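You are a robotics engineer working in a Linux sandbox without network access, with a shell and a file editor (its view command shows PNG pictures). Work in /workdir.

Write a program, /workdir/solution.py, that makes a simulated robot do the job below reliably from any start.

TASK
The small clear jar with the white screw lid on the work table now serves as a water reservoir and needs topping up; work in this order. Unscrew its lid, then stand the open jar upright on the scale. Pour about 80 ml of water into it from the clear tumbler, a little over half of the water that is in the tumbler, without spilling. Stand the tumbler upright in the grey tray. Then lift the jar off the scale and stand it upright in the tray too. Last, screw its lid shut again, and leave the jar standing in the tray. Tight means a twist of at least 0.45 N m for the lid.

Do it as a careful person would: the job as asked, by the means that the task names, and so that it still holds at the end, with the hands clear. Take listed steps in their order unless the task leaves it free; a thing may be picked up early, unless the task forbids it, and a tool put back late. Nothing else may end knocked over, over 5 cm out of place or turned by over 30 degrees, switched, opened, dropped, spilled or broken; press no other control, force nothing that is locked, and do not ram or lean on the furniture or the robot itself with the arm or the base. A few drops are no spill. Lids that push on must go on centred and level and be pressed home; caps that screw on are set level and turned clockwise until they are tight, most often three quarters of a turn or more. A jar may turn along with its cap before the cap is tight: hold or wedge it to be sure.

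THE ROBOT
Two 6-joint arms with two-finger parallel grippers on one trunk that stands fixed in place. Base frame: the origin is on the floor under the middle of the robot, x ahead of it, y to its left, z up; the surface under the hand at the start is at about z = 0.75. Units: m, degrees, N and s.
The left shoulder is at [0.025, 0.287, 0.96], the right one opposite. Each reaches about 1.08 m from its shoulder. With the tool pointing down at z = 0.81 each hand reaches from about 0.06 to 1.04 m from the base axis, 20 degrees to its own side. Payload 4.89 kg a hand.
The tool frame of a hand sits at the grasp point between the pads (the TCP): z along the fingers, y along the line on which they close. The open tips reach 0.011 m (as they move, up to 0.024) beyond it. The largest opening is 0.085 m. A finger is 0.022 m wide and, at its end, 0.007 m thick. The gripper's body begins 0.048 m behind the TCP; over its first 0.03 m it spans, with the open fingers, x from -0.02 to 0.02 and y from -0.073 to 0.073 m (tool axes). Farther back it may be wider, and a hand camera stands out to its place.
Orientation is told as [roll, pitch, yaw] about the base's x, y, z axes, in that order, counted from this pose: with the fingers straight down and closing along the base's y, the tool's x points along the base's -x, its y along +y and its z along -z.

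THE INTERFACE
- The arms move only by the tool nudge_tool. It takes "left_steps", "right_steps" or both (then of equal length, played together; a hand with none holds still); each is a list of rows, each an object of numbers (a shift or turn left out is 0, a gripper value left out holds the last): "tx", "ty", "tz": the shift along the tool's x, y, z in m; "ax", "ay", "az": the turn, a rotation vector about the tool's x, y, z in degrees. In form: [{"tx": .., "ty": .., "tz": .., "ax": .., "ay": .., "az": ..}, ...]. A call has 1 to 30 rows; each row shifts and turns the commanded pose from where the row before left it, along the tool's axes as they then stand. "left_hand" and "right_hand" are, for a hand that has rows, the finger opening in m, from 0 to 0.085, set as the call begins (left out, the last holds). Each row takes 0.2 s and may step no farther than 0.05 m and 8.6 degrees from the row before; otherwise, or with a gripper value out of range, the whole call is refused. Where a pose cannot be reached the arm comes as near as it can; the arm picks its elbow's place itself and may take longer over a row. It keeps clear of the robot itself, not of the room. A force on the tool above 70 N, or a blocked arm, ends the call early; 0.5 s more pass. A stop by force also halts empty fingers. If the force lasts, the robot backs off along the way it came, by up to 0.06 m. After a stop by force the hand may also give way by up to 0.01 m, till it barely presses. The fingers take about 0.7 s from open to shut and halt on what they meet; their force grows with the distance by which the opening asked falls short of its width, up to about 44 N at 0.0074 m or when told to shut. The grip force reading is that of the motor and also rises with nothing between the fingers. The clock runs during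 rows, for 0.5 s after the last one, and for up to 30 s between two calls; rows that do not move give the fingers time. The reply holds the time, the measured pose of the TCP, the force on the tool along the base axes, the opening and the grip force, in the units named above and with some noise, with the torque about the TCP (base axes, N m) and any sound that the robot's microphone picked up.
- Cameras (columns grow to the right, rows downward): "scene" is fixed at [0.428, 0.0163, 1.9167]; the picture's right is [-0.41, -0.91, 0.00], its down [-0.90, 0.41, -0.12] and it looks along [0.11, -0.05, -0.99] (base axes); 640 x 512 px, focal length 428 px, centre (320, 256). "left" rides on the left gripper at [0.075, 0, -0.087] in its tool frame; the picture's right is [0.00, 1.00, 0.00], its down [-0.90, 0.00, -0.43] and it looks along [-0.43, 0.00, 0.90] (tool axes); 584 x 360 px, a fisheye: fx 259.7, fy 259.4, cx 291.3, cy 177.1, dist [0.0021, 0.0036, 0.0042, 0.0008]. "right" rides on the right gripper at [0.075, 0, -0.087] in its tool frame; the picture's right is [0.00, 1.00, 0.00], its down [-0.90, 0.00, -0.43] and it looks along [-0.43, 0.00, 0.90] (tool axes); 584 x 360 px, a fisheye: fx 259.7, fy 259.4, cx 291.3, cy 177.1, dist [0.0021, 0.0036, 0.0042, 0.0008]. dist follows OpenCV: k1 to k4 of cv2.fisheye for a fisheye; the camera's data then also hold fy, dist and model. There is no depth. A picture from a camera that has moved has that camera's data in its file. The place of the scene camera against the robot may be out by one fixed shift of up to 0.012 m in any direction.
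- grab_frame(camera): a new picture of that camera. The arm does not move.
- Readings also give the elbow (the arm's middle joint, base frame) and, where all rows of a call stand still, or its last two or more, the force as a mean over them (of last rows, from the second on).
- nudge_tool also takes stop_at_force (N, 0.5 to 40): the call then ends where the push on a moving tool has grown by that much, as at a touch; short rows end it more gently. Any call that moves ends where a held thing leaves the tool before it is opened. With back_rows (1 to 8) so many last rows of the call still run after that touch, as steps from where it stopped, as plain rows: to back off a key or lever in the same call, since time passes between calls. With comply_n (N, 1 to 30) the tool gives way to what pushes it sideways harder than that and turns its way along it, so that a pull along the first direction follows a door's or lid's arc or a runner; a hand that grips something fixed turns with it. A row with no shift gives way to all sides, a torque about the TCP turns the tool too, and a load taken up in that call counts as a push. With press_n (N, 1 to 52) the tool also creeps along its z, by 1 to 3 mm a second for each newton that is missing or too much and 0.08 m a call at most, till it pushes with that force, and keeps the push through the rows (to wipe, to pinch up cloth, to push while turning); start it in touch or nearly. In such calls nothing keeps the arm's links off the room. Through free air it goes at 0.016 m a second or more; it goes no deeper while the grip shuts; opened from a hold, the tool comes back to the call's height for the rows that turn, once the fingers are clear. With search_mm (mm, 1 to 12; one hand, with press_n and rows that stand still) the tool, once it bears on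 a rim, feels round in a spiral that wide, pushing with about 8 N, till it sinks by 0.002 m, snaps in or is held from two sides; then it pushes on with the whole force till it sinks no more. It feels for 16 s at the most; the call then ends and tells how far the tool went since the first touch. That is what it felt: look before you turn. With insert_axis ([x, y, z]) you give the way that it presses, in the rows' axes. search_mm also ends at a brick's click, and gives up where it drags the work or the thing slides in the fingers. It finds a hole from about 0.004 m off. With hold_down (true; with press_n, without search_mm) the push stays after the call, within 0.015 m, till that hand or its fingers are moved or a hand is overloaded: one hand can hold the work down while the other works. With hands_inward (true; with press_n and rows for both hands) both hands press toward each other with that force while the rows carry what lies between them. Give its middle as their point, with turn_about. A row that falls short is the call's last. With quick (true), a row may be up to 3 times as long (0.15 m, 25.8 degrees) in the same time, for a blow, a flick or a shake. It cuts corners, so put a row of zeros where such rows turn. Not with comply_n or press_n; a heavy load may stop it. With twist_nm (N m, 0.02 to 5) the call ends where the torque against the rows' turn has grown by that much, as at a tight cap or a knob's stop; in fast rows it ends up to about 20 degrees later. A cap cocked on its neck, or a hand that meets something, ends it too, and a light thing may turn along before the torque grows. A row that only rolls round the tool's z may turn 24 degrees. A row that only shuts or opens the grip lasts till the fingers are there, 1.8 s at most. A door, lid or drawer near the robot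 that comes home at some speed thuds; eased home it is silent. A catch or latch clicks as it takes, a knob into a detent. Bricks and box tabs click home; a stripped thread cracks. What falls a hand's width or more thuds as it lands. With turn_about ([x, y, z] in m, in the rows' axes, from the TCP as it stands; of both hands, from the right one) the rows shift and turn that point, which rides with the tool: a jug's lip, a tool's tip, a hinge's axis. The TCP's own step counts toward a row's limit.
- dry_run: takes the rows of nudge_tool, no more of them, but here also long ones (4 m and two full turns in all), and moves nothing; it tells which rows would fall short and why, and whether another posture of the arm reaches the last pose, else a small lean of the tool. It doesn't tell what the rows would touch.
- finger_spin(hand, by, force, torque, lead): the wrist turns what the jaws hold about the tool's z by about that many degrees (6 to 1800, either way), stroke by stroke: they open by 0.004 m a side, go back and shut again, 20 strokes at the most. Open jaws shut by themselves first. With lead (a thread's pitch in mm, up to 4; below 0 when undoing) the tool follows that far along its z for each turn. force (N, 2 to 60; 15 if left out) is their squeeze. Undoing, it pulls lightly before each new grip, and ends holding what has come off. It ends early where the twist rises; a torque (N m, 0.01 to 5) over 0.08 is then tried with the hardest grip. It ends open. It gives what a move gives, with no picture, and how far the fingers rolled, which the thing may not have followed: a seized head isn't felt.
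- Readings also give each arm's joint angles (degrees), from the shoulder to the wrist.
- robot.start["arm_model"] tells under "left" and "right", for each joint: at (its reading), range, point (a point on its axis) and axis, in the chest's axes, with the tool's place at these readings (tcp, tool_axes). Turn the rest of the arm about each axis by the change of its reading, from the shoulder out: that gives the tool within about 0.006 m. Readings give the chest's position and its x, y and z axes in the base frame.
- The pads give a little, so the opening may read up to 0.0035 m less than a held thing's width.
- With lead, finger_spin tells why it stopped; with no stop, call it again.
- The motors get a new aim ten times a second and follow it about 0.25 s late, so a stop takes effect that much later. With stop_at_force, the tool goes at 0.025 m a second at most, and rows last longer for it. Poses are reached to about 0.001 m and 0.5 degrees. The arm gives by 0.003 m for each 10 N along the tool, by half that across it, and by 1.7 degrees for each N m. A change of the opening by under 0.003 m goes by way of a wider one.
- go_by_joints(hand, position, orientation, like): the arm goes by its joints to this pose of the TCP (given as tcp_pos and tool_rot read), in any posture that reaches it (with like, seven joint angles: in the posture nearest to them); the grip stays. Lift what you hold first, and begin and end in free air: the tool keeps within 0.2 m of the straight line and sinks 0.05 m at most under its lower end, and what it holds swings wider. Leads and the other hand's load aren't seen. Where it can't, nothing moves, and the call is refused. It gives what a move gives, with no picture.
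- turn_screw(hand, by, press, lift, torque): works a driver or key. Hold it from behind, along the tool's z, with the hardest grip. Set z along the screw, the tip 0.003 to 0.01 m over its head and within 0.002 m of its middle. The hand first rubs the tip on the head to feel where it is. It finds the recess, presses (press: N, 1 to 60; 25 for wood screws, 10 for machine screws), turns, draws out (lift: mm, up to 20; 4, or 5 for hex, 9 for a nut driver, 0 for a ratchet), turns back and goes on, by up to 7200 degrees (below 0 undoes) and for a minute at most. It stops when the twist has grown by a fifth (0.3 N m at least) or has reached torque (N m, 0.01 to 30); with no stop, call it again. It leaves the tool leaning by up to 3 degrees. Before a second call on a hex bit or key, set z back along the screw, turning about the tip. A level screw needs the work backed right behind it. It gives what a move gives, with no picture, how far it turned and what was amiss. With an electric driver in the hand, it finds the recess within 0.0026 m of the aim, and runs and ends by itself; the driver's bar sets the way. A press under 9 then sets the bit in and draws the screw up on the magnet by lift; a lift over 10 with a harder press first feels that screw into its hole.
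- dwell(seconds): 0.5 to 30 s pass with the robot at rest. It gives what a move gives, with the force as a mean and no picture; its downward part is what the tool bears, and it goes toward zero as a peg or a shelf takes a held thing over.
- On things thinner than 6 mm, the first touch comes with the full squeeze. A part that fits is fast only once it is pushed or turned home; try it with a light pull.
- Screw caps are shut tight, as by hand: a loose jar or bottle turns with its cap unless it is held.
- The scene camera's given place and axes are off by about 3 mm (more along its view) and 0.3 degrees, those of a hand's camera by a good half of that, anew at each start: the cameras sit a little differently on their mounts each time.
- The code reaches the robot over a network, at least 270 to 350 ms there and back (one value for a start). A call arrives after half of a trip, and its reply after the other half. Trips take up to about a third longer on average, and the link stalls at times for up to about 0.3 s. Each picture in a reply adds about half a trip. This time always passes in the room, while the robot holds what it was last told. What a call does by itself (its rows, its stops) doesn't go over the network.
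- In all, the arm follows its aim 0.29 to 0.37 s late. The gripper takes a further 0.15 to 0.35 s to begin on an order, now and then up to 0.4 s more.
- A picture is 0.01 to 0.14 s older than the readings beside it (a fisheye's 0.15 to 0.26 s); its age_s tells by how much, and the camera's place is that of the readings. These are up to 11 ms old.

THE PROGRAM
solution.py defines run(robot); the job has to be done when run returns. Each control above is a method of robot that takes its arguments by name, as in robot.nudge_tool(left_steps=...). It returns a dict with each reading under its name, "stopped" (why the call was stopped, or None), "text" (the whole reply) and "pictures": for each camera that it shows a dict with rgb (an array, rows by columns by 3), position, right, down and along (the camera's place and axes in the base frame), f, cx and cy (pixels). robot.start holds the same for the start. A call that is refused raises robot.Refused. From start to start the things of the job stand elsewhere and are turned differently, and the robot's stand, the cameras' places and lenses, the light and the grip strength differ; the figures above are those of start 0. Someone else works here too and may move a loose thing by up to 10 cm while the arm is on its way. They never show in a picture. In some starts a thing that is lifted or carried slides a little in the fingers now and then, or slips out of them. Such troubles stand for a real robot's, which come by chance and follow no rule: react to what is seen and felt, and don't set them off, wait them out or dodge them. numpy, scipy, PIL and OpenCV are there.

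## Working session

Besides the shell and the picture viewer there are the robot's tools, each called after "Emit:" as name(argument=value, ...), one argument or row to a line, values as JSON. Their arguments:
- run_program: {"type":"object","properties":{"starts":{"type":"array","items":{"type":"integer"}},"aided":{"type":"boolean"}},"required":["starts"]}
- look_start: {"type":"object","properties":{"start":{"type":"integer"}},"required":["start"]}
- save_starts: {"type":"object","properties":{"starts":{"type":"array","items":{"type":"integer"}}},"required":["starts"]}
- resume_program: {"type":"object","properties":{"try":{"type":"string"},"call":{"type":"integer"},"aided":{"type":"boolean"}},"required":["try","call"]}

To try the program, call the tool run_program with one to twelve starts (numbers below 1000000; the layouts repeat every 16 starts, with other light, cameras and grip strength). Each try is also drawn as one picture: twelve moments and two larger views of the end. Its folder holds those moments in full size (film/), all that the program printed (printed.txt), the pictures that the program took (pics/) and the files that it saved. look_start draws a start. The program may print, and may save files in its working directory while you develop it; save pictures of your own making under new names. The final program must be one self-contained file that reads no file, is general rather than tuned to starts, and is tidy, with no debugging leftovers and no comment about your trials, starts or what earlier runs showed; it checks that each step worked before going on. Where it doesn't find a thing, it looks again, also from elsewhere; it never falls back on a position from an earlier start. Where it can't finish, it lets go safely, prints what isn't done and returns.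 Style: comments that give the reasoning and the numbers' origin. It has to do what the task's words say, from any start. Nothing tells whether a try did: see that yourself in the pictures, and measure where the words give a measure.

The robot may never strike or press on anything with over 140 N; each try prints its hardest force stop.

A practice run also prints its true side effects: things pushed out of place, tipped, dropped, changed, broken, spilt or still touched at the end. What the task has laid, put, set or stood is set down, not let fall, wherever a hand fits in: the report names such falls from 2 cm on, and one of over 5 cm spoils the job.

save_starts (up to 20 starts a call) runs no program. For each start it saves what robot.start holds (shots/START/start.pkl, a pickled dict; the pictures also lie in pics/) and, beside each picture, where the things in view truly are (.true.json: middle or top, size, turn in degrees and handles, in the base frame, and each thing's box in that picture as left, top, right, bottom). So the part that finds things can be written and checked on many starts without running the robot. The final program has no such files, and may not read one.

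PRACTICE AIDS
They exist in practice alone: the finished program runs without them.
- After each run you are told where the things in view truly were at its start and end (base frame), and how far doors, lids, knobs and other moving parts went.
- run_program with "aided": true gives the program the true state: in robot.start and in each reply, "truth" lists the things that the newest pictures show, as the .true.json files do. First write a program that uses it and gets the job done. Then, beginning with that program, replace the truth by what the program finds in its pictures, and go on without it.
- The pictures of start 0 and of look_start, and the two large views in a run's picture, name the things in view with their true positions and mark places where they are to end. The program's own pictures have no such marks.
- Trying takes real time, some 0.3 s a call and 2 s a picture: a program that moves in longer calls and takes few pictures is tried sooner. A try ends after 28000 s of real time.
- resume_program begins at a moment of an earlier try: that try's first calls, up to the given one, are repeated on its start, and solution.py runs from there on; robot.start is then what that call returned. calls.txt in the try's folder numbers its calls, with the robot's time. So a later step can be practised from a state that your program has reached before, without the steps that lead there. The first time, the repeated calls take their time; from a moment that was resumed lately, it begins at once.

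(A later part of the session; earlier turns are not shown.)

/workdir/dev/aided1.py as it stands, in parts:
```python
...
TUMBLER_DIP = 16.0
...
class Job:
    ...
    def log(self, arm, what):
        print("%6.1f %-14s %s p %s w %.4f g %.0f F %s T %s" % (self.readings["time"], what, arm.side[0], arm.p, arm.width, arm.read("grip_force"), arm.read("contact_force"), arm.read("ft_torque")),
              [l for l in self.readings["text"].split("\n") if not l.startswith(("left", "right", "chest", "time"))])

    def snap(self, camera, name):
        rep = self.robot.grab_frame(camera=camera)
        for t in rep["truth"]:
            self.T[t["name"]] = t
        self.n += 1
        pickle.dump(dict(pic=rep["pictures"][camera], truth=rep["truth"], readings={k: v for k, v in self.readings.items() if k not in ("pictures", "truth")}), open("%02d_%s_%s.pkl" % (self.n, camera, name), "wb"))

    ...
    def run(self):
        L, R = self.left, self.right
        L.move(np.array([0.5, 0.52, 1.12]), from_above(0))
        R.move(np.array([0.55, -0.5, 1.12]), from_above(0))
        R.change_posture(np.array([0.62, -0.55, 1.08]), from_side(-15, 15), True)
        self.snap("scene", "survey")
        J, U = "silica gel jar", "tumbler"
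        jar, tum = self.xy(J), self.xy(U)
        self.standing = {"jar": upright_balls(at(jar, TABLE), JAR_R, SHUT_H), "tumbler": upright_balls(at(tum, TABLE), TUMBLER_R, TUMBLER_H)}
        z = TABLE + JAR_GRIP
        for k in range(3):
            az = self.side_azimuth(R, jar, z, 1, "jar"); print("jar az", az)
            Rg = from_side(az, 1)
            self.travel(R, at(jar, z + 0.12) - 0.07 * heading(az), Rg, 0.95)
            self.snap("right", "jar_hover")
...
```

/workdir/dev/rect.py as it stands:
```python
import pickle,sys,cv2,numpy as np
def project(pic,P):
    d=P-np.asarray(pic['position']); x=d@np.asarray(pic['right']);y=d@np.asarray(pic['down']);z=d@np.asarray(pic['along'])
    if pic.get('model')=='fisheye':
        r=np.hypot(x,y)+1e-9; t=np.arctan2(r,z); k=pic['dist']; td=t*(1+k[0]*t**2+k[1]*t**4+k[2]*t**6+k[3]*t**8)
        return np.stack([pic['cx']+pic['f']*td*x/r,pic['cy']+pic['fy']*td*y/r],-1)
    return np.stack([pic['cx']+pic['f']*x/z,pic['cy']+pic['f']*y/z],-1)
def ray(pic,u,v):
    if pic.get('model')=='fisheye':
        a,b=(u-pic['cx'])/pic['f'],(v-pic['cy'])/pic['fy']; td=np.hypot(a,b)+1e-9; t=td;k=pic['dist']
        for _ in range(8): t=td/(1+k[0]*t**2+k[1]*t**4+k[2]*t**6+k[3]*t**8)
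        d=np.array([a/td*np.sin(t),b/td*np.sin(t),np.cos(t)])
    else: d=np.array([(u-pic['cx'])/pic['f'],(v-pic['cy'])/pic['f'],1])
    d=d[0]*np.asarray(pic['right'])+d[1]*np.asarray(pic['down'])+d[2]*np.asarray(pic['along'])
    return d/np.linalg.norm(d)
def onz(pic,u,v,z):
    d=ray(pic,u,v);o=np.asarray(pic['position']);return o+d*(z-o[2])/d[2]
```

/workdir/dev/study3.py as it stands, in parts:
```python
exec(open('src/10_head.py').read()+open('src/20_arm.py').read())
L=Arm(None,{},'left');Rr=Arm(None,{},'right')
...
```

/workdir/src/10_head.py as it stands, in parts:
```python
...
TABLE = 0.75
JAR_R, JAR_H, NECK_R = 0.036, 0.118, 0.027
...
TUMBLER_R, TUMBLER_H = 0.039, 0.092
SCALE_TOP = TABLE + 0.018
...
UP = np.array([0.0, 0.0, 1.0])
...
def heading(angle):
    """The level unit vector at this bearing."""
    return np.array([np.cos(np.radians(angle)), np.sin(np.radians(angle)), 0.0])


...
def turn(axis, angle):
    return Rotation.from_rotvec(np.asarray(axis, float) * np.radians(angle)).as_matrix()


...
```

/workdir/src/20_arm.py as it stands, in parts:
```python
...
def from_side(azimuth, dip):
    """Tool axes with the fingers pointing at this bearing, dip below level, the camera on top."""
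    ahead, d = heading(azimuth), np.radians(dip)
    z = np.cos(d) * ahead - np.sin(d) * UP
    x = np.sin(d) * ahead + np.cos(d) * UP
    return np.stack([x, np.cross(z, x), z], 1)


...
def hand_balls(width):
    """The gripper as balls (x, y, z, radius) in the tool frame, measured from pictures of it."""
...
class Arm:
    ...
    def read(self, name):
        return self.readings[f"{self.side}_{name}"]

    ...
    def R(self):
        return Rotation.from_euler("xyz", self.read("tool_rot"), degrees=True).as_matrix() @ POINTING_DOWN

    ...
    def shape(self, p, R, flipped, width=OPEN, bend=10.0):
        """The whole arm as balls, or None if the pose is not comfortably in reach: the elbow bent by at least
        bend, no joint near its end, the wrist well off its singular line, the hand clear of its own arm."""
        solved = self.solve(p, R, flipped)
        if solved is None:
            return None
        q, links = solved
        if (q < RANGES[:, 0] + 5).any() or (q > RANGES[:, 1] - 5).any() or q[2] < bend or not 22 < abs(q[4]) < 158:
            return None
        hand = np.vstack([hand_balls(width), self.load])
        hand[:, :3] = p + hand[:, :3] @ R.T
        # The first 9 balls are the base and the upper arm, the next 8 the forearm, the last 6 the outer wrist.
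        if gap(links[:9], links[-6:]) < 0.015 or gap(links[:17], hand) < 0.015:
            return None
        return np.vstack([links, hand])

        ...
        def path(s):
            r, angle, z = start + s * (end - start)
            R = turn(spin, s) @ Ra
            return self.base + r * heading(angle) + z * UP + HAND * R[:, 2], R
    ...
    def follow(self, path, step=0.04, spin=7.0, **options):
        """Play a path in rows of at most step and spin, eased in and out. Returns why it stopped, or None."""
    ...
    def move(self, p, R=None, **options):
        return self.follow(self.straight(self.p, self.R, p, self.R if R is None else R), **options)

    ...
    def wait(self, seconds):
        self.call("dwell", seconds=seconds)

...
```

```bash
cd /workdir; sed -e "s/stopped in row \([0-9]*\) ([a-z]* hand): the \([a-z]*\).*/STOP \1 \2/; s/'foot_top_z': //g; s/silica gel //" runs/005_start0/printed.txt | cut -c1-170 | head -62; grep -n "" runs/005_start0/calls.txt | tail -5
```

```text
jar az -40
  27.5 jar gripped    r p [ 0.5012 -0.4231  0.8279] w 0.0716 g 44 F [-0.5, -0.5, 0.1] T [0.03, 0.02, 0.02] []
        [('jar', [0.506, -0.427, 0.809], 172.0, 0, {[0.75, 0.868]})]
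spot [ 0.5  -0.14] -5
  34.6 over spot      r p [ 0.4943 -0.1396  0.84  ] w 0.0716 g 43 F [0.6, 0.4, -1.7] T [0.04, 0.02, 0.02] []
        [('jar', [0.501, -0.14, 0.821], -153.0, 0, {[0.762, 0.88]})]
True
  38.6 jar down       r p [ 0.4936 -0.1394  0.8279] w 0.0716 g 44 F [-0.1, -0.3, -0.2] T [-0.01, -0.05, 0.01] ["STOP 14 force
        [('jar', [0.5, -0.14, 0.809], -153.0, 0, {[0.75, 0.868]}), ('lid', [0.5, -0.14, 0.864], -153.0, 0, {[0.856, 0.872]})]
strokes 0 -90.0 30.0
  54.7 at lid         l p [ 0.4997 -0.1399  0.877 ] w 0.0744 g 0 F [0.0, -0.4, 0.8] T [0.0, 0.01, 0.04] []
  58.3 lid gripped    l p [ 0.4999 -0.1399  0.8773] w 0.0614 g 44 F [0.6, -0.9, 0.3] T [0.04, -0.05, -0.01] []
  60.1 turned         l p [ 0.5    -0.1398  0.8774] w 0.0614 g 44 F [-0.4, 2.2, 0.4] T [-0.04, 0.07, -0.82] []
  62.1 turned         l p [ 0.4997 -0.1398  0.8775] w 0.0614 g 43 F [1.5, 2.7, 2.4] T [0.0, 0.0, -0.24] []
  67.5 turned         l p [ 0.5    -0.1397  0.8788] w 0.0614 g 44 F [-1.4, 2.0, 7.1] T [0.02, -0.01, -0.07] []
  67.5                r p [ 0.4934 -0.1392  0.828 ] w 0.0716 g 44 F [-0.5, -1.3, -0.7] T [0.17, -0.04, 0.08] []
        [('jar', [0.5, -0.14, 0.809], -153.0, 0, {[0.75, 0.868]}), ('lid', [0.5, -0.14, 0.865], -33.0, 0, {[0.858, 0.873]})]
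  70.7 pulled         l p [ 0.4998 -0.14    0.8795] w 0.0614 g 44 F [-0.9, 0.0, -1.6] T [0.0, -0.04, 0.01] ["STOP 8 force
        [('jar', [0.5, -0.14, 0.81], -153.0, 0, {[0.751, 0.869]}), ('lid', [0.5, -0.14, 0.866], -33.0, 0, {[0.858, 0.874]})]
  81.8 lid gripped    l p [ 0.4998 -0.1397  0.88  ] w 0.0607 g 44 F [-0.1, 0.3, 1.2] T [-0.02, -0.01, 0.06] []
  83.6 turned         l p [ 0.5002 -0.1398  0.88  ] w 0.0607 g 44 F [-1.9, 0.4, 2.1] T [0.0, 0.02, -0.08] []
  85.8 turned         l p [ 0.4998 -0.1397  0.8801] w 0.0607 g 44 F [-2.5, 0.9, 0.4] T [0.0, 0.07, -0.05] []
  91.2 turned         l p [ 0.4998 -0.14    0.8808] w 0.0607 g 44 F [-2.0, 0.5, 2.6] T [0.07, 0.03, -0.06] []
  91.2                r p [ 0.4936 -0.1397  0.828 ] w 0.0716 g 43 F [1.6, -0.1, -4.6] T [0.0, 0.07, 0.05] []
        [('jar', [0.5, -0.14, 0.809], -153.0, 0, {[0.75, 0.868]}), ('lid', [0.5, -0.14, 0.867], 87.0, 0, {[0.859, 0.874]})]
  94.3 pulled         l p [ 0.5003 -0.1401  0.883 ] w 0.0607 g 44 F [0.2, -0.6, -1.0] T [0.04, -0.01, -0.05] ["STOP 8 force
        [('jar', [0.5, -0.14, 0.811], -153.0, 0, {[0.752, 0.87]}), ('lid', [0.5, -0.14, 0.869], 87.0, 0, {[0.861, 0.876]})]
 108.9 lid gripped    l p [ 0.4994 -0.1399  0.8826] w 0.0606 g 44 F [1.5, -0.9, 0.5] T [-0.03, -0.06, -0.02] []
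 110.8 turned         l p [ 0.5001 -0.1399  0.8825] w 0.0606 g 43 F [0.4, -0.9, 0.1] T [0.01, 0.0, -0.05] []
 112.8 turned         l p [ 0.4997 -0.1399  0.8826] w 0.0606 g 44 F [0.7, -1.0, -0.8] T [0.01, -0.04, -0.04] []
 118.2 turned         l p [ 0.5001 -0.1395  0.8828] w 0.0606 g 43 F [0.5, 0.1, 0.0] T [-0.02, 0.03, -0.03] []
 118.2                r p [ 0.4937 -0.1393  0.8297] w 0.0716 g 43 F [-0.6, -1.0, -1.9] T [0.02, 0.03, 0.03] []
        [('jar', [0.5, -0.14, 0.811], -153.0, 0, {[0.752, 0.87]}), ('lid', [0.5, -0.14, 0.869], -153.0, 0, {[0.861, 0.876]})]
 121.3 pulled         l p [ 0.5002 -0.1394  0.8885] w 0.0606 g 43 F [-0.1, 0.3, -0.5] T [-0.01, 0.02, 0.0] []
 123.8 lid off        l p [ 0.5005 -0.1395  0.9077] w 0.0606 g 43 F [0.3, -0.1, -0.9] T [-0.02, 0.02, 0.0] []
        [('jar', [0.5, -0.14, 0.811], -153.0, 0, {[0.752, 0.87]}), ('lid', [0.5, -0.14, 0.894], -153.0, 0, {[0.886, 0.901]})]
scale az 25
        [('jar', [0.728, 0.061, 0.839], -123.0, 0, {[0.78, 0.898]})]
True
 142.3 on scale       r p [0.7221 0.0576 0.8461] w 0.0716 g 43 F [0.9, 0.4, 1.1] T [0.09, -0.03, 0.01] ["STOP 15 force
        [('jar', [0.728, 0.06, 0.827], -123.0, 0, {[0.768, 0.886]})]
        [('jar', [0.728, 0.06, 0.827], -123.0, 0, {[0.768, 0.886]})]
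        [('lid', [0.5, -0.14, 0.776], 130.0, 0, {[0.769, 0.784]})]
True
 163.7 lid down       l p [ 0.5004 -0.1393  0.769 ] w 0.0606 g 41 F [-0.2, -0.4, 1.1] T [0.05, -0.01, -0.02] ["STOP 15 force
        [('lid', [0.5, -0.139, 0.757], 130.0, 0, {[0.75, 0.765]})]
tumbler az -150
Traceback (most recent call last):
  File "solution.py", line 569, in run
    Job(robot).run()
    ~~~~~~~~~~~~~~^^
  File "solution.py", line 463, in run
    self.travel(L, at(tum, z + 0.12) - 0.07 * heading(az), Rg, 0.95)
    ~~~~~~~~~~~^^^^^^^^^^^^^^^^^^^^^^^^^^^^^^^^^^^^^^^^^^^^^^^^^^^^^
  File "solution.py", line 336, in travel
    raise Trouble("no way for %s to %s" % (arm.side, p))
<run_path>.Trouble: no way for left to [0.44562178 0.119      0.922     ]
84:84 170.2 s nudge_tool
85:85 175.3 s nudge_tool
86:86 176.9 s nudge_tool
87:87 181.2 s go_by_joints
88:88 181.5 s grab_frame
```

```bash
cd /workdir; python3 - <<'E'
s=open('src/20_arm.py').read()
s=s.replace("""        hand = np.vstack([hand_balls(width), self.load])
        hand[:, :3] = p + hand[:, :3] @ R.T
""","""        if (links[3:, 2] - links[3:, 3]).min() < TABLE + 0.03:      # small things on the table are up to 0.03 high
            return None
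        hand = np.vstack([hand_balls(width), self.load])
        hand[:, :3] = p + hand[:, :3] @ R.T
""")
open('src/20_arm.py','w').write(s)
E
cat src/10_head.py src/20_arm.py dev/aided1.py > solution.py
cat > dev/pr.sh <<'E'
#!/bin/bash
sed -e "s/stopped in row \([0-9]*\) ([a-z]* hand): the \([a-z]*\).*/STOP \1 \2/; s/'foot_top_z': //g; s/silica gel //" runs/$1*/printed.txt | cut -c1-${2:-170}
E
chmod +x dev/pr.sh
```

```text
(no output)
```

Emit:
run_program(
  starts=[0],
  aided=true,
)

```text
start 0: the program crashed; ended at 370 s after 203 calls; force stops 0; side effects: spilled 54 ml or g; bead jar is still touched; something was spilt; picture: runs/006_start0/film.png
truly, at the start (base frame, m): silica gel jar middle [0.506, -0.427, 0.809], turned 172.0 degrees; kitchen scale pan top [0.728, 0.06, 0.768], turned -90.0 degrees; tumbler middle [0.385, 0.084, 0.796], turned 74.0 degrees; print tray top [0.937, 0.137, 0.753], turned -86.0 degrees; lid middle [0.506, -0.427, 0.864], turned 172.0 degrees; kitchen scale tare button middle [0.624, 0.005, 0.769], slid to -0.0 (shut 0.0, open 0.002); kitchen scale middle [0.71, 0.06, 0.759], turned -90.0 degrees; hex key middle [0.7, 0.26, 0.752], turned -10.0 degrees; pliers middle [0.688, -0.407, 0.758], turned -20.0 degrees; sanding block middle [0.66, -0.52, 0.765], turned 5.0 degrees; printed gear middle [0.64, -0.182, 0.759], turned -56.0 degrees
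truly, at the end (base frame, m): silica gel jar middle [0.908, 0.101, 0.813], turned -111.0 degrees; kitchen scale pan top [0.728, 0.06, 0.768], turned -90.0 degrees; tumbler middle [0.914, 0.207, 0.8], turned 79.0 degrees; kitchen scale middle [0.71, 0.06, 0.759], turned -90.0 degrees; printed block middle [0.835, -0.14, 0.761], turned -86.0 degrees; hex key middle [0.7, 0.26, 0.752], turned -10.0 degrees; kitchen scale tare button middle [0.624, 0.005, 0.769], slid to -0.0 (shut 0.0, open 0.002); printed gear middle [0.66, -0.13, 0.759], turned -90.0 degrees; printed gear middle [0.688, -0.175, 0.759], turned -73.0 degrees; lid middle [0.5, -0.139, 0.757], turned 126.0 degrees; printed gear middle [0.64, -0.182, 0.759], turned -56.0 degrees
truly, parts that move: kitchen scale tare button slides from 0 (shut) to 2 (open) mm: -0 at the start, -0 to -0 on the way, -0 at the end
ilt 66        l p [0.7502 0.1195 0.92  ] w 0.0763 g 43 F [-0.3, -0.5, -3.4] T [-0.06, 0.06, -0.01] []
        [('tumbler', [0.755, 0.121, 0.919], 50.0, 66, {'foot_top_z': [0.86, 0.977]}), ('silica gel jar', [0.727, 0.06, 0.827], -122.0, 0, {'foot_top_z': [0.768, 0.886]})]
        [('tumbler', [0.767, 0.146, 0.869], 59.0, 1, {'foot_top_z': [0.823, 0.916]}), ('silica gel jar', [0.727, 0.06, 0.827], -122.0, 0, {'foot_top_z': [0.768, 0.886]})]
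tray az -5
        [('tumbler', [0.914, 0.207, 0.834], 79.0, 0, {'foot_top_z': [0.787, 0.88]})]
True
 306.5 tumbler down   l p [0.91   0.2075 0.804 ] w 0.0763 g 43 F [0.7, 0.2, -2.0] T [-0.01, -0.07, 0.01] ["stopped in row 14 (left hand): the force on the tool changed by as much as was asked; the commanded pose now lies on the row's line, as far along as the tool got"]
        [('tumbler', [0.914, 0.207, 0.8], 79.0, 0, {'foot_top_z': [0.754, 0.846]})]
 332.7 jar gripped    r p [0.722  0.0574 0.8458] w 0.0716 g 44 F [0.2, 1.0, 0.3] T [-0.01, 0.03, 0.03] []
tray plan ((np.float64(109.5), 15, np.float64(-105.0), np.float64(15.0)), array([0.90851699, 0.09992281]), 35)
        [('silica gel jar', [0.908, 0.103, 0.847], -111.0, 0, {'foot_top_z': [0.788, 0.906]})]
True
 345.5 jar in tray    r p [0.9034 0.0977 0.8317] w 0.0716 g 44 F [-0.9, 0.6, 0.8] T [0.0, 0.04, 0.04] ["stopped in row 12 (right hand): the force on the tool changed by as much as was asked; the commanded pose now lies on the row's line, as far along as the tool got"]
        [('silica gel jar', [0.908, 0.101, 0.813], -111.0, 0, {'foot_top_z': [0.754, 0.872]})]
 366.1 lid gripped    l p [ 0.5007 -0.1338  1.15  ] w 0.0000 g 36 F [0.9, 0.2, 0.0] T [-0.03, 0.01, -0.03] []
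        [('lid', [0.5, -0.139, 0.757], 126.0, 0, {'foot_top_z': [0.75, 0.765]})]
        [('silica gel jar', [0.908, 0.101, 0.813], -111.0, 0, {'foot_top_z': [0.754, 0.872]})]
Traceback (most recent call last):
  File "solution.py", line 571, in run
    Job(robot).run()
    ~~~~~~~~~~~~~~^^
  File "solution.py", line 549, in run
    self.travel(L, p + 0.03 * UP, Rl, 0.93)
    ~~~~~~~~~~~^^^^^^^^^^^^^^^^^^^^^^^^^^^^
  File "solution.py", line 338, in travel
    raise Trouble("no way for %s to %s" % (arm.side, p))
<run_path>.Trouble: no way for left to [0.90354736 0.10275474 1.30700578]
```

```bash
cd /workdir; dev/pr.sh 006 | sed -n '/tumbler az/,$p'
```

```text
tumbler az -10
None
 196.2 at tumbler     l p [0.382  0.0843 0.7996] w 0.0852 g 0 F [-0.3, -0.9, -0.5] T [0.0, -0.03, 0.0] []
        [('tumbler', [0.385, 0.084, 0.796], 74.0, 0, {[0.75, 0.842]})]
 199.2 tumbler gripped l p [0.3817 0.0843 0.7996] w 0.0763 g 43 F [-1.1, 0.2, 0.7] T [0.01, -0.06, -0.05] []
        [('tumbler', [0.385, 0.084, 0.796], 74.0, 0, {[0.75, 0.842]})]
 208.0 beside jar     l p [0.7643 0.1475 0.8733] w 0.0763 g 43 F [-0.2, 0.1, -4.0] T [-0.01, -0.01, 0.04] []
        [('tumbler', [0.768, 0.146, 0.869], 59.0, 0, {[0.823, 0.916]})]
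gap 0.08847103312033255 [0.0035, -0.0017, -0.0056, -0.009, -0.0069, -0.0037]
        [('tumbler', [0.761, 0.133, 0.901], 57.0, 40, {[0.837, 0.964]})]
 224.4 tilt 42        l p [0.7556 0.1289 0.9055] w 0.0763 g 43 F [0.3, 0.4, -4.0] T [-0.02, 0.04, -0.02] []
        [('tumbler', [0.76, 0.13, 0.903], 57.0, 42, {[0.839, 0.966]}), ('jar', [0.727, 0.06, 0.827], -123.0, 0, {[0.768, 0.886]})]
 229.1 tilt 44        l p [0.7549 0.1267 0.9061] w 0.0763 g 43 F [-0.3, -0.6, -3.8] T [-0.01, 0.01, 0.03] []
        [('tumbler', [0.759, 0.128, 0.903], 57.0, 44, {[0.84, 0.967]}), ('jar', [0.727, 0.06, 0.827], -123.0, 0, {[0.768, 0.886]})]
 234.0 tilt 46        l p [0.754  0.1244 0.9093] w 0.0763 g 43 F [-0.2, -0.6, -4.0] T [-0.03, 0.05, -0.03] []
        [('tumbler', [0.758, 0.125, 0.907], 56.0, 46, {[0.843, 0.97]}), ('jar', [0.727, 0.06, 0.827], -123.0, 0, {[0.768, 0.886]})]
 238.9 tilt 48        l p [0.7519 0.1216 0.9113] w 0.0763 g 44 F [0.3, -0.2, -4.0] T [-0.03, 0.01, 0.0] []
        [('tumbler', [0.756, 0.123, 0.909], 56.0, 48, {[0.846, 0.972]}), ('jar', [0.727, 0.06, 0.827], -122.0, 0, {[0.768, 0.886]})]
 243.9 tilt 50        l p [0.7519 0.1208 0.9112] w 0.0763 g 43 F [0.7, 0.3, -4.7] T [-0.04, 0.02, -0.01] []
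        [('tumbler', [0.757, 0.122, 0.909], 56.0, 50, {[0.846, 0.972]}), ('jar', [0.727, 0.06, 0.827], -122.0, 0, {[0.768, 0.886]})]
 248.6 tilt 52        l p [0.7523 0.1233 0.9124] w 0.0763 g 43 F [-0.2, -0.1, -4.1] T [-0.03, 0.05, 0.03] []
        [('tumbler', [0.757, 0.124, 0.91], 55.0, 52, {[0.847, 0.973]}), ('jar', [0.727, 0.06, 0.827], -122.0, 0, {[0.768, 0.886]})]
 253.3 tilt 54        l p [0.7515 0.1203 0.914 ] w 0.0763 g 43 F [0.2, -0.9, -3.4] T [-0.03, 0.01, 0.01] []
        [('tumbler', [0.756, 0.122, 0.912], 55.0, 54, {[0.849, 0.974]}), ('jar', [0.727, 0.06, 0.827], -122.0, 0, {[0.768, 0.886]})]
 258.1 tilt 56        l p [0.7524 0.121  0.9156] w 0.0763 g 43 F [0.8, 0.3, -3.9] T [0.0, 0.02, -0.01] []
        [('tumbler', [0.757, 0.123, 0.914], 54.0, 56, {[0.852, 0.976]}), ('jar', [0.727, 0.06, 0.827], -122.0, 0, {[0.768, 0.886]})]
 263.5 tilt 58        l p [0.752  0.1212 0.916 ] w 0.0763 g 43 F [0.3, 0.0, -3.8] T [-0.04, 0.06, 0.01] []
        [('tumbler', [0.757, 0.123, 0.914], 54.0, 59, {[0.853, 0.975]}), ('jar', [0.727, 0.06, 0.827], -122.0, 0, {[0.768, 0.886]})]
 268.2 tilt 60        l p [0.7518 0.1207 0.9172] w 0.0763 g 43 F [-0.1, -0.3, -4.0] T [0.0, 0.0, 0.01] []
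        [('tumbler', [0.756, 0.122, 0.915], 53.0, 60, {[0.854, 0.976]}), ('jar', [0.727, 0.06, 0.827], -122.0, 0, {[0.768, 0.886]})]
 272.8 tilt 62        l p [0.7504 0.1194 0.9181] w 0.0763 g 42 F [-0.3, -1.1, -2.9] T [-0.02, 0.03, 0.02] []
        [('tumbler', [0.755, 0.121, 0.916], 52.0, 62, {[0.856, 0.977]}), ('jar', [0.727, 0.06, 0.827], -122.0, 0, {[0.768, 0.886]})]
 277.7 tilt 64        l p [0.7517 0.1189 0.9198] w 0.0763 g 43 F [-0.6, 1.1, -2.4] T [0.0, 0.04, 0.02] []
        [('tumbler', [0.756, 0.121, 0.918], 52.0, 64, {[0.859, 0.978]}), ('jar', [0.727, 0.06, 0.827], -122.0, 0, {[0.768, 0.886]})]
 283.1 tilt 66        l p [0.7502 0.1195 0.92  ] w 0.0763 g 43 F [-0.3, -0.5, -3.4] T [-0.06, 0.06, -0.01] []
        [('tumbler', [0.755, 0.121, 0.919], 50.0, 66, {[0.86, 0.977]}), ('jar', [0.727, 0.06, 0.827], -122.0, 0, {[0.768, 0.886]})]
        [('tumbler', [0.767, 0.146, 0.869], 59.0, 1, {[0.823, 0.916]}), ('jar', [0.727, 0.06, 0.827], -122.0, 0, {[0.768, 0.886]})]
tray az -5
        [('tumbler', [0.914, 0.207, 0.834], 79.0, 0, {[0.787, 0.88]})]
True
 306.5 tumbler down   l p [0.91   0.2075 0.804 ] w 0.0763 g 43 F [0.7, 0.2, -2.0] T [-0.01, -0.07, 0.01] ["STOP 14 force
        [('tumbler', [0.914, 0.207, 0.8], 79.0, 0, {[0.754, 0.846]})]
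 332.7 jar gripped    r p [0.722  0.0574 0.8458] w 0.0716 g 44 F [0.2, 1.0, 0.3] T [-0.01, 0.03, 0.03] []
tray plan ((np.float64(109.5), 15, np.float64(-105.0), np.float64(15.0)), array([0.90851699, 0.09992281]), 35)
        [('jar', [0.908, 0.103, 0.847], -111.0, 0, {[0.788, 0.906]})]
True
 345.5 jar in tray    r p [0.9034 0.0977 0.8317] w 0.0716 g 44 F [-0.9, 0.6, 0.8] T [0.0, 0.04, 0.04] ["STOP 12 force
        [('jar', [0.908, 0.101, 0.813], -111.0, 0, {[0.754, 0.872]})]
 366.1 lid gripped    l p [ 0.5007 -0.1338  1.15  ] w 0.0000 g 36 F [0.9, 0.2, 0.0] T [-0.03, 0.01, -0.03] []
        [('lid', [0.5, -0.139, 0.757], 126.0, 0, {[0.75, 0.765]})]
        [('jar', [0.908, 0.101, 0.813], -111.0, 0, {[0.754, 0.872]})]
Traceback (most recent call last):
  File "solution.py", line 571, in run
    Job(robot).run()
    ~~~~~~~~~~~~~~^^
  File "solution.py", line 549, in run
    self.travel(L, p + 0.03 * UP, Rl, 0.93)
    ~~~~~~~~~~~^^^^^^^^^^^^^^^^^^^^^^^^^^^^
  File "solution.py", line 338, in travel
    raise Trouble("no way for %s to %s" % (arm.side, p))
<run_path>.Trouble: no way for left to [0.90354736 0.10275474 1.30700578]
```

```bash
cd /workdir; ls runs/006_start0/*.pkl | xargs -n1 basename | tr '\n' ' '; cat > dev/pm.py <<'E'
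import sys,pickle,glob,cv2,numpy as np
# pm.py out cols scale crop(x0,y0,x1,y1|-) files...
out,cols,sc,crop=sys.argv[1],int(sys.argv[2]),float(sys.argv[3]),sys.argv[4]; ims=[]
for f in sys.argv[5:]:
    im=(cv2.imread(f) if f.endswith('png') else pickle.load(open(f,'rb'))['pic']['rgb'][...,::-1])
    if crop!='-':
        x0,y0,x1,y1=map(int,crop.split(',')); im=im[y0:y1,x0:x1]
    im=cv2.resize(im,None,fx=sc,fy=sc,interpolation=cv2.INTER_CUBIC if sc>1 else cv2.INTER_AREA).copy()
    cv2.putText(im,f.split('/')[-1][:-4],(3,12),0,0.45,(0,0,255),1); ims.append(im)
h=max(i.shape[0] for i in ims);w=max(i.shape[1] for i in ims)
M=np.zeros((h*((len(ims)+cols-1)//cols),w*cols,3),np.uint8)
for k,i in enumerate(ims): M[k//cols*h:k//cols*h+i.shape[0],k%cols*w:k%cols*w+i.shape[1]]=i
cv2.imwrite(out,M)
E
r=runs/006_start0; python3 dev/pm.py dev/a.png 2 1.2 - $r/*left_tilt40.pkl $r/*left_tilt56.pkl $r/*left_tilt64.pkl $r/*right_tilt60.pkl; python3 dev/pm.py dev/b.png 9 1 200,120,380,260 $r/*right_tilt*.pkl
```

```text
01_scene_survey.pkl 02_right_jar_hover.pkl 03_right_jar_pre.pkl 04_right_jar_open.pkl 05_right_jar_held.pkl 06_right_jar_carried.pkl 07_right_jar_down.pkl 08_left_lid_hover.pkl 09_left_lid_open.pkl 10_right_lid_open.pkl 11_right_stroke.pkl 12_right_stroke_open.pkl 13_right_stroke.pkl 14_right_stroke_open.pkl 15_right_stroke.pkl 16_right_lid_off.pkl 17_left_lid_off.pkl 18_right_jar_open_top.pkl 19_left_jar_open_top.pkl 20_right_over_scale.pkl 21_right_released.pkl 22_right_backed.pkl 23_left_lid_carried.pkl 24_left_lid_lying.pkl 25_scene_survey2.pkl 26_left_tum_hover.pkl 27_left_tum_pre.pkl 28_left_tum_open.pkl 29_left_tum_held.pkl 30_left_beside.pkl 31_right_display.pkl 32_left_tilt40.pkl 33_right_tilt40.pkl 34_right_tilt42.pkl 35_right_tilt42b.pkl 36_right_tilt44.pkl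 37_right_tilt44b.pkl 38_right_tilt46.pkl 39_right_tilt46b.pkl 40_right_tilt48.pkl 41_right_tilt48b.pkl 42_right_tilt50.pkl 43_right_tilt50b.pkl 44_right_tilt52.pkl 45_right_tilt52b.pkl 46_right_tilt54.pkl 47_right_tilt54b.pkl 48_right_tilt56.pkl 49_right_tilt56b.pkl 50_left_tilt56.pkl 51_right_tilt58.pkl 52_right_tilt58b.pkl 53_right_tilt60.pkl 54_right_tilt60b.pkl 55_right_tilt62.pkl 56_right_tilt62b.pkl 57_right_tilt64.pkl 58_right_tilt64b.pkl 59_left_tilt64.pkl 60_right_tilt66.pkl 61_right_tilt66b.pkl 62_right_poured.pkl 63_left_over_tray.pkl 64_left_tum_in_tray.pkl 65_scene_survey3.pkl 66_right_jar2_pre.pkl 67_right_jar_over_tray.pkl 68_right_jar_in_tray.pkl 69_left_lid2_hover.pkl 70_left_lid2_held.pkl 71_right_jar_hold.pkl 
```

View /workdir/dev/a.png

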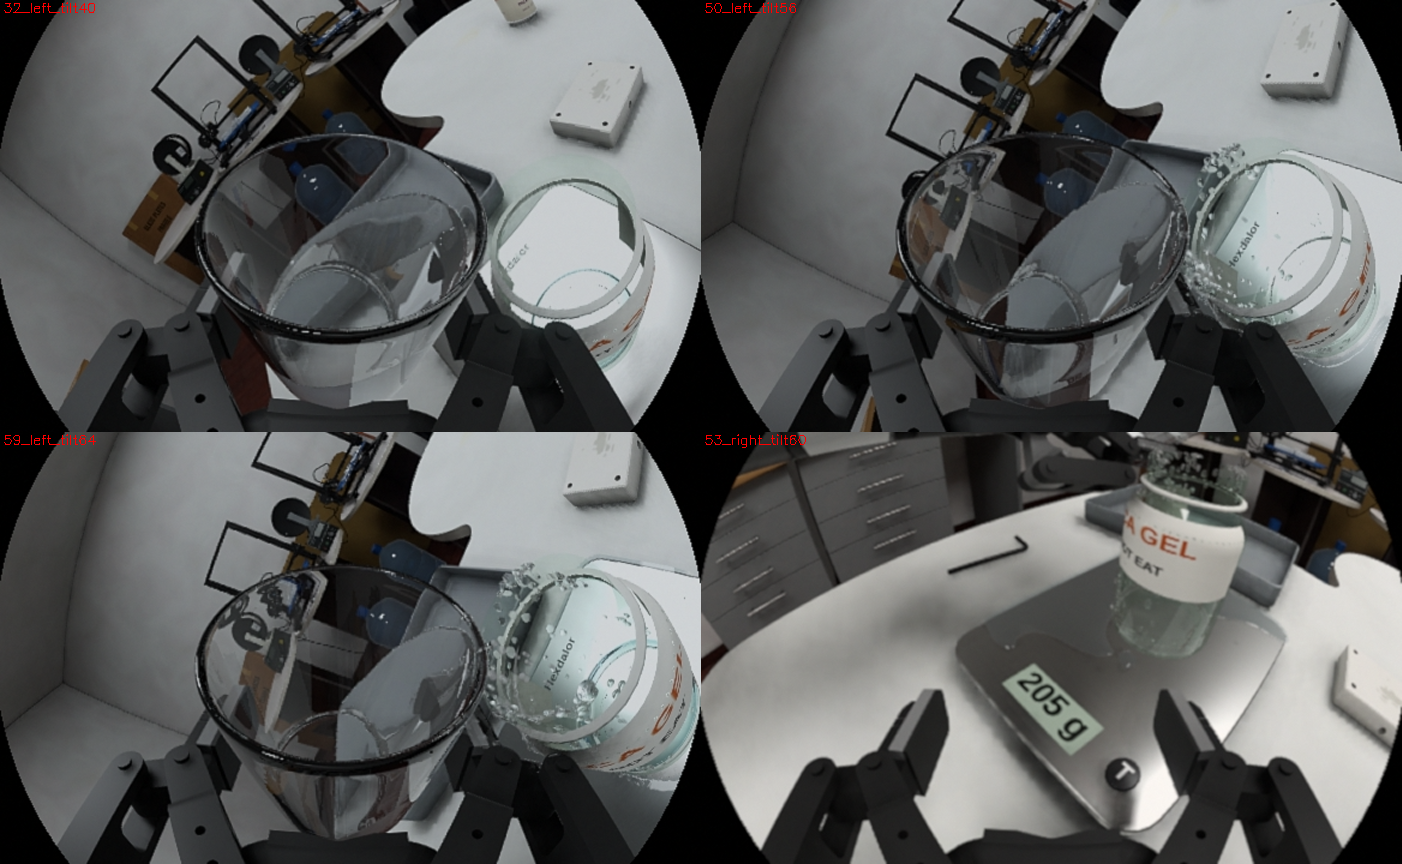

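View /workdir/dev/b.png

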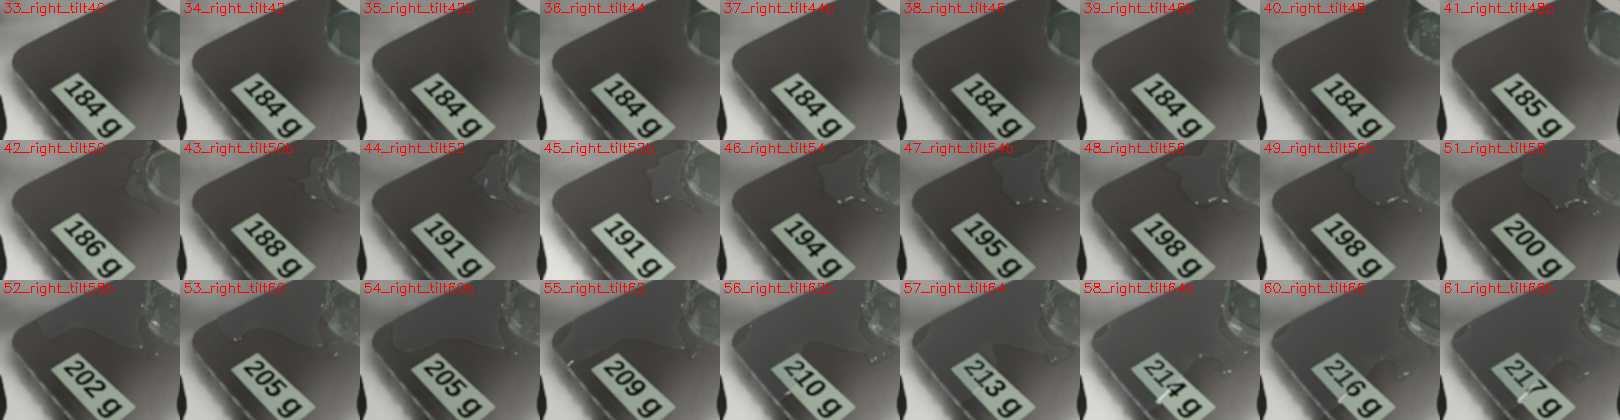

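```bash
cd /workdir; r=runs/006_start0; python3 dev/pm.py dev/a.png 3 2.6 350,90,560,300 $r/*left_tilt40.pkl $r/*left_tilt56.pkl $r/*left_tilt64.pkl;  python3 dev/pm.py dev/b.png 5 2.2 330,0,480,110 $r/*right_tilt4[68].pkl $r/*right_tilt48b.pkl $r/*right_tilt5[04].pkl $r/*right_tilt54b.pkl $r/*right_tilt6[04].pkl $r/*right_tilt6[46]b.pkl; python3 -c "
import cv2,numpy as np
a=cv2.imread('dev/a.png');b=cv2.imread('dev/b.png');w=min(a.shape[1],b.shape[1]);b=(255*(b/255.)**0.7).astype('uint8');cv2.imwrite('dev/a.png',np.vstack([a[:,:w],b[:,:w]]))"
```

```text
(no output)
```

View /workdir/dev/a.png

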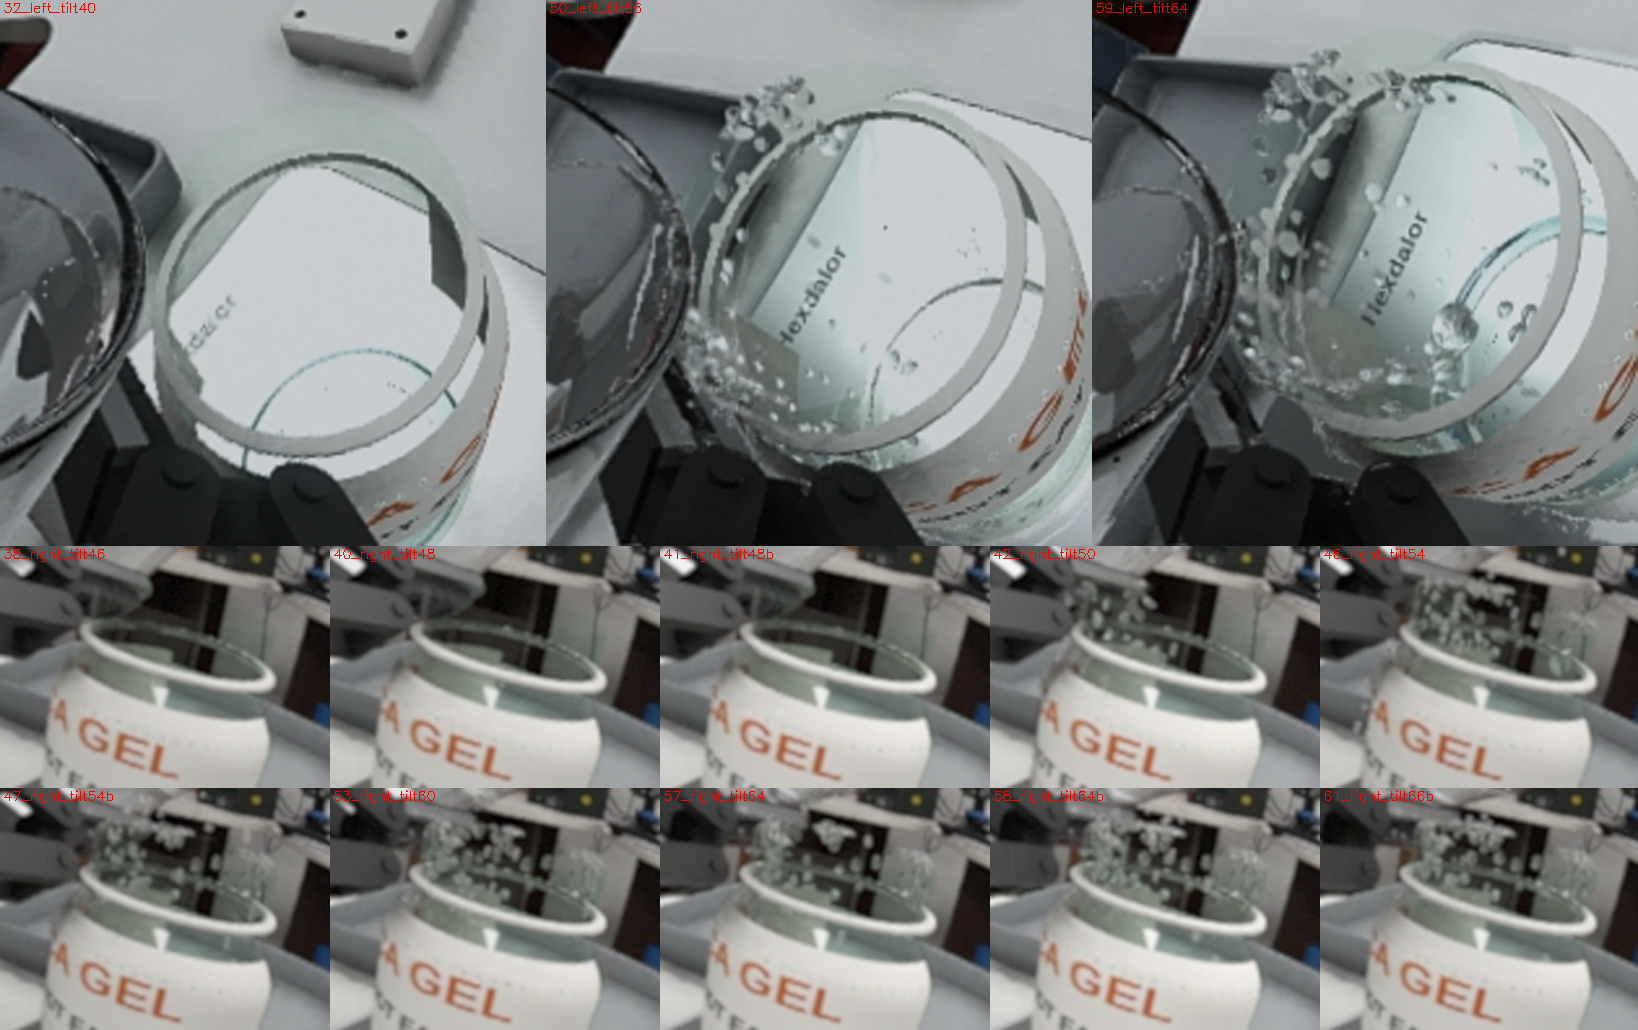

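```bash
cd /workdir; cat > dev/ov.py <<'E'
import sys;sys.path.insert(0,'dev')
from rect import *
import glob
def draw(f,c,circles,crop,sc=4,gam=0.8,pts=None):
    pic=pickle.load(open(glob.glob(f)[0],'rb'))['pic']
    x0,y0,x1,y1=crop
    im=cv2.resize(pic['rgb'][y0:y1,x0:x1,::-1],None,fx=sc,fy=sc,interpolation=cv2.INTER_CUBIC); im=(255*(im/255.)**gam).astype('uint8')
    a=np.linspace(0,2*np.pi,40,endpoint=False)
    for r,z in circles:
        P=np.stack([c[0]+r*np.cos(a),c[1]+r*np.sin(a),z+0*a],1)
        for u,v in project(pic,P): cv2.circle(im,(int((u-x0)*sc),int((v-y0)*sc)),1,(0,0,255),-1)
    if pts is not None:
        for u,v in project(pic,np.array(pts)): cv2.circle(im,(int((u-x0)*sc),int((v-y0)*sc)),3,(255,0,0),-1)
    return im
if __name__=='__main__':
    r='runs/006_start0/'
    A=draw(r+'*right_jar_open_top.pkl',(0.5,-0.14),[(0.028,0.870),(0.031,0.853)],(190,80,410,300),3)
    B=draw(r+'*left_jar_open_top.pkl',(0.5,-0.14),[(0.028,0.870),(0.031,0.853)],(220,70,352,202),5)
    C=draw(r+'*right_backed.pkl',(0.728,0.06),[(0.028,0.886),(0.031,0.869)],(215,50,380,215),4)
    cv2.imwrite('dev/a.png',np.hstack([A,B,C]))
E
python3 dev/ov.py; grep -n "" runs/006_start0/calls.txt | sed -n '104,116p'
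```

```text
104:104 215.2 s grab_frame
105:105 219.1 s nudge_tool
106:106 219.6 s grab_frame
107:107 220.1 s grab_frame
108:108 222.1 s nudge_tool
109:109 222.4 s grab_frame
110:110 224.4 s dwell
111:111 224.7 s grab_frame
112:112 226.8 s nudge_tool
113:113 227.1 s grab_frame
114:114 229.1 s dwell
115:115 229.4 s grab_frame
116:116 231.6 s nudge_tool
```

View /workdir/dev/a.png

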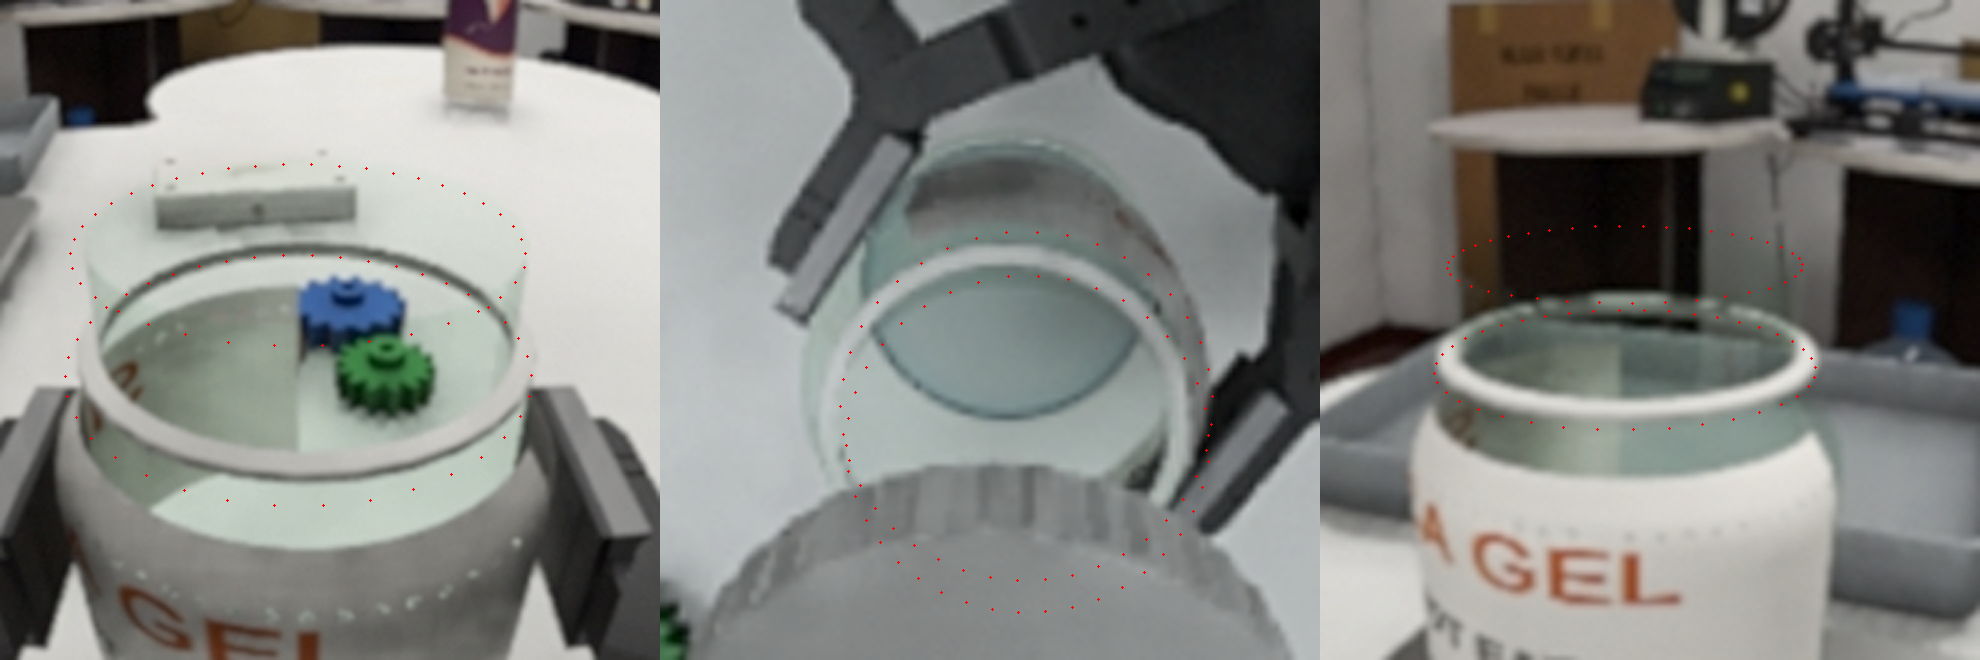

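```bash
cd /workdir; cat > dev/pour_common.py <<'E'
def setup(robot):
    j = Job(robot); L = j.left
    az = -25.0; Rg = from_side(az, TUMBLER_DIP); toward = heading(az - 90)
    mouth = np.array([0.728, 0.06, SCALE_TOP + JAR_H])
    rim_in_tool = np.array([0.0033, -0.0003, 0.0424]) @ from_side(-10, TUMBLER_DIP)
    lip_in_tool = rim_in_tool + (toward * TUMBLER_R) @ Rg
    def pose(tilt, off, h):
        Rp = turn(heading(az), tilt) @ Rg
        return mouth + toward * off + UP * h - Rp @ lip_in_tool, Rp
    return j, L, pose
E
cat > dev/pour1.py <<'E'
def run(robot):
    j, L, pose = setup(robot)
    L.follow(lambda s: pose(45 * s, -0.055 * (1 - s), 0.03 + 0.012 * min(1, 2 * s)), step=0.01, spin=5)
    for t, off, h, spin in [(48, 0, 0.040, 1), (50, 0, 0.040, 1), (52, 0, 0.038, 1), (54, 0.008, 0.042, 1), (56, 0.008, 0.040, 1), (58, -0.005, 0.028, 1), (66, -0.005, 0.026, 5)]:
        tn = np.degrees(np.arccos(np.clip((L.R @ from_side(-25, TUMBLER_DIP).T)[2, 2], -1, 1)))
        L.move(*pose(tn, off, h), step=0.01)
        L.move(*pose(t, off, h), step=0.01, spin=spin)
        j.snap("left", "t%d" % t); j.snap("right", "t%d" % t); j.log(L, "t%d" % t)
    L.wait(1); j.snap("right", "end")
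    L.move(*pose(40, -0.005, 0.045), step=0.01)
    j.snap("right", "end")
E
cat src/10_head.py src/20_arm.py dev/aided1.py dev/pour_common.py dev/pour1.py > solution.py
```

```text
(no output)
```

Emit:
resume_program(
  try="006_start0",
  call=104,
  aided=true,
)

```text
start 0: the program ran to its end; ended at 251 s after 33 calls; force stops 0; side effects: glass tipped; spilled 27 ml or g; glass is still touched; something was spilt; picture: runs/007_start0/film.png
truly, at the start (base frame, m): silica gel jar middle [0.506, -0.427, 0.809], turned 172.0 degrees; kitchen scale pan top [0.728, 0.06, 0.768], turned -90.0 degrees; tumbler middle [0.385, 0.084, 0.796], turned 74.0 degrees; print tray top [0.937, 0.137, 0.753], turned -86.0 degrees; lid middle [0.506, -0.427, 0.864], turned 172.0 degrees; kitchen scale tare button middle [0.624, 0.005, 0.769], slid to -0.0 (shut 0.0, open 0.002); kitchen scale middle [0.71, 0.06, 0.759], turned -90.0 degrees; hex key middle [0.7, 0.26, 0.752], turned -10.0 degrees; pliers middle [0.688, -0.407, 0.758], turned -20.0 degrees; sanding block middle [0.66, -0.52, 0.765], turned 5.0 degrees; printed gear middle [0.64, -0.182, 0.759], turned -56.0 degrees
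truly, at the end (base frame, m): silica gel jar middle [0.725, 0.057, 0.827], turned -122.0 degrees; kitchen scale pan top [0.728, 0.06, 0.768], turned -90.0 degrees; tumbler middle [0.755, 0.119, 0.921], turned 57.0 degrees; print tray top [0.937, 0.137, 0.753], turned -86.0 degrees; kitchen scale tare button middle [0.624, 0.005, 0.769], slid to -0.0 (shut 0.0, open 0.002); kitchen scale middle [0.71, 0.06, 0.759], turned -90.0 degrees; printed gear middle [0.66, -0.13, 0.759], turned -90.0 degrees; hex key middle [0.7, 0.26, 0.752], turned -10.0 degrees; printed gear middle [0.64, -0.182, 0.759], turned -56.0 degrees; printed gear middle [0.688, -0.175, 0.759], turned -73.0 degrees; printed block middle [0.835, -0.14, 0.761], turned -86.0 degrees; pliers middle [0.688, -0.407, 0.758], turned -20.0 degrees
truly, parts that move: kitchen scale tare button slides from 0 (shut) to 2 (open) mm: -0 at the start, -0 to -0 on the way, -0 at the end
 217.3 t48            l p [0.7506 0.112  0.9253] w 0.0760 g 44 F [1.3, 1.1, -4.1] T [-0.07, 0.04, -0.01] []
 222.0 t50            l p [0.7484 0.1133 0.928 ] w 0.0760 g 43 F [-0.3, -0.8, -4.1] T [-0.01, 0.01, -0.02] []
 226.6 t52            l p [0.749  0.1148 0.9279] w 0.0760 g 44 F [-0.1, 0.1, -3.6] T [-0.04, 0.01, -0.01] []
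 231.2 t54            l p [0.7458 0.1062 0.9345] w 0.0760 g 43 F [0.4, 0.5, -4.0] T [-0.02, 0.06, 0.02] []
 235.8 t56            l p [0.7459 0.1047 0.9343] w 0.0760 g 43 F [-0.5, -0.1, -4.3] T [-0.05, 0.01, 0.01] []
 240.5 t58            l p [0.7509 0.1167 0.9252] w 0.0760 g 42 F [0.2, -0.1, -3.6] T [-0.04, 0.0, 0.01] []
 245.0 t66            l p [0.7507 0.1145 0.9296] w 0.0760 g 43 F [0.2, -0.7, -3.3] T [-0.03, 0.03, -0.01] []
```

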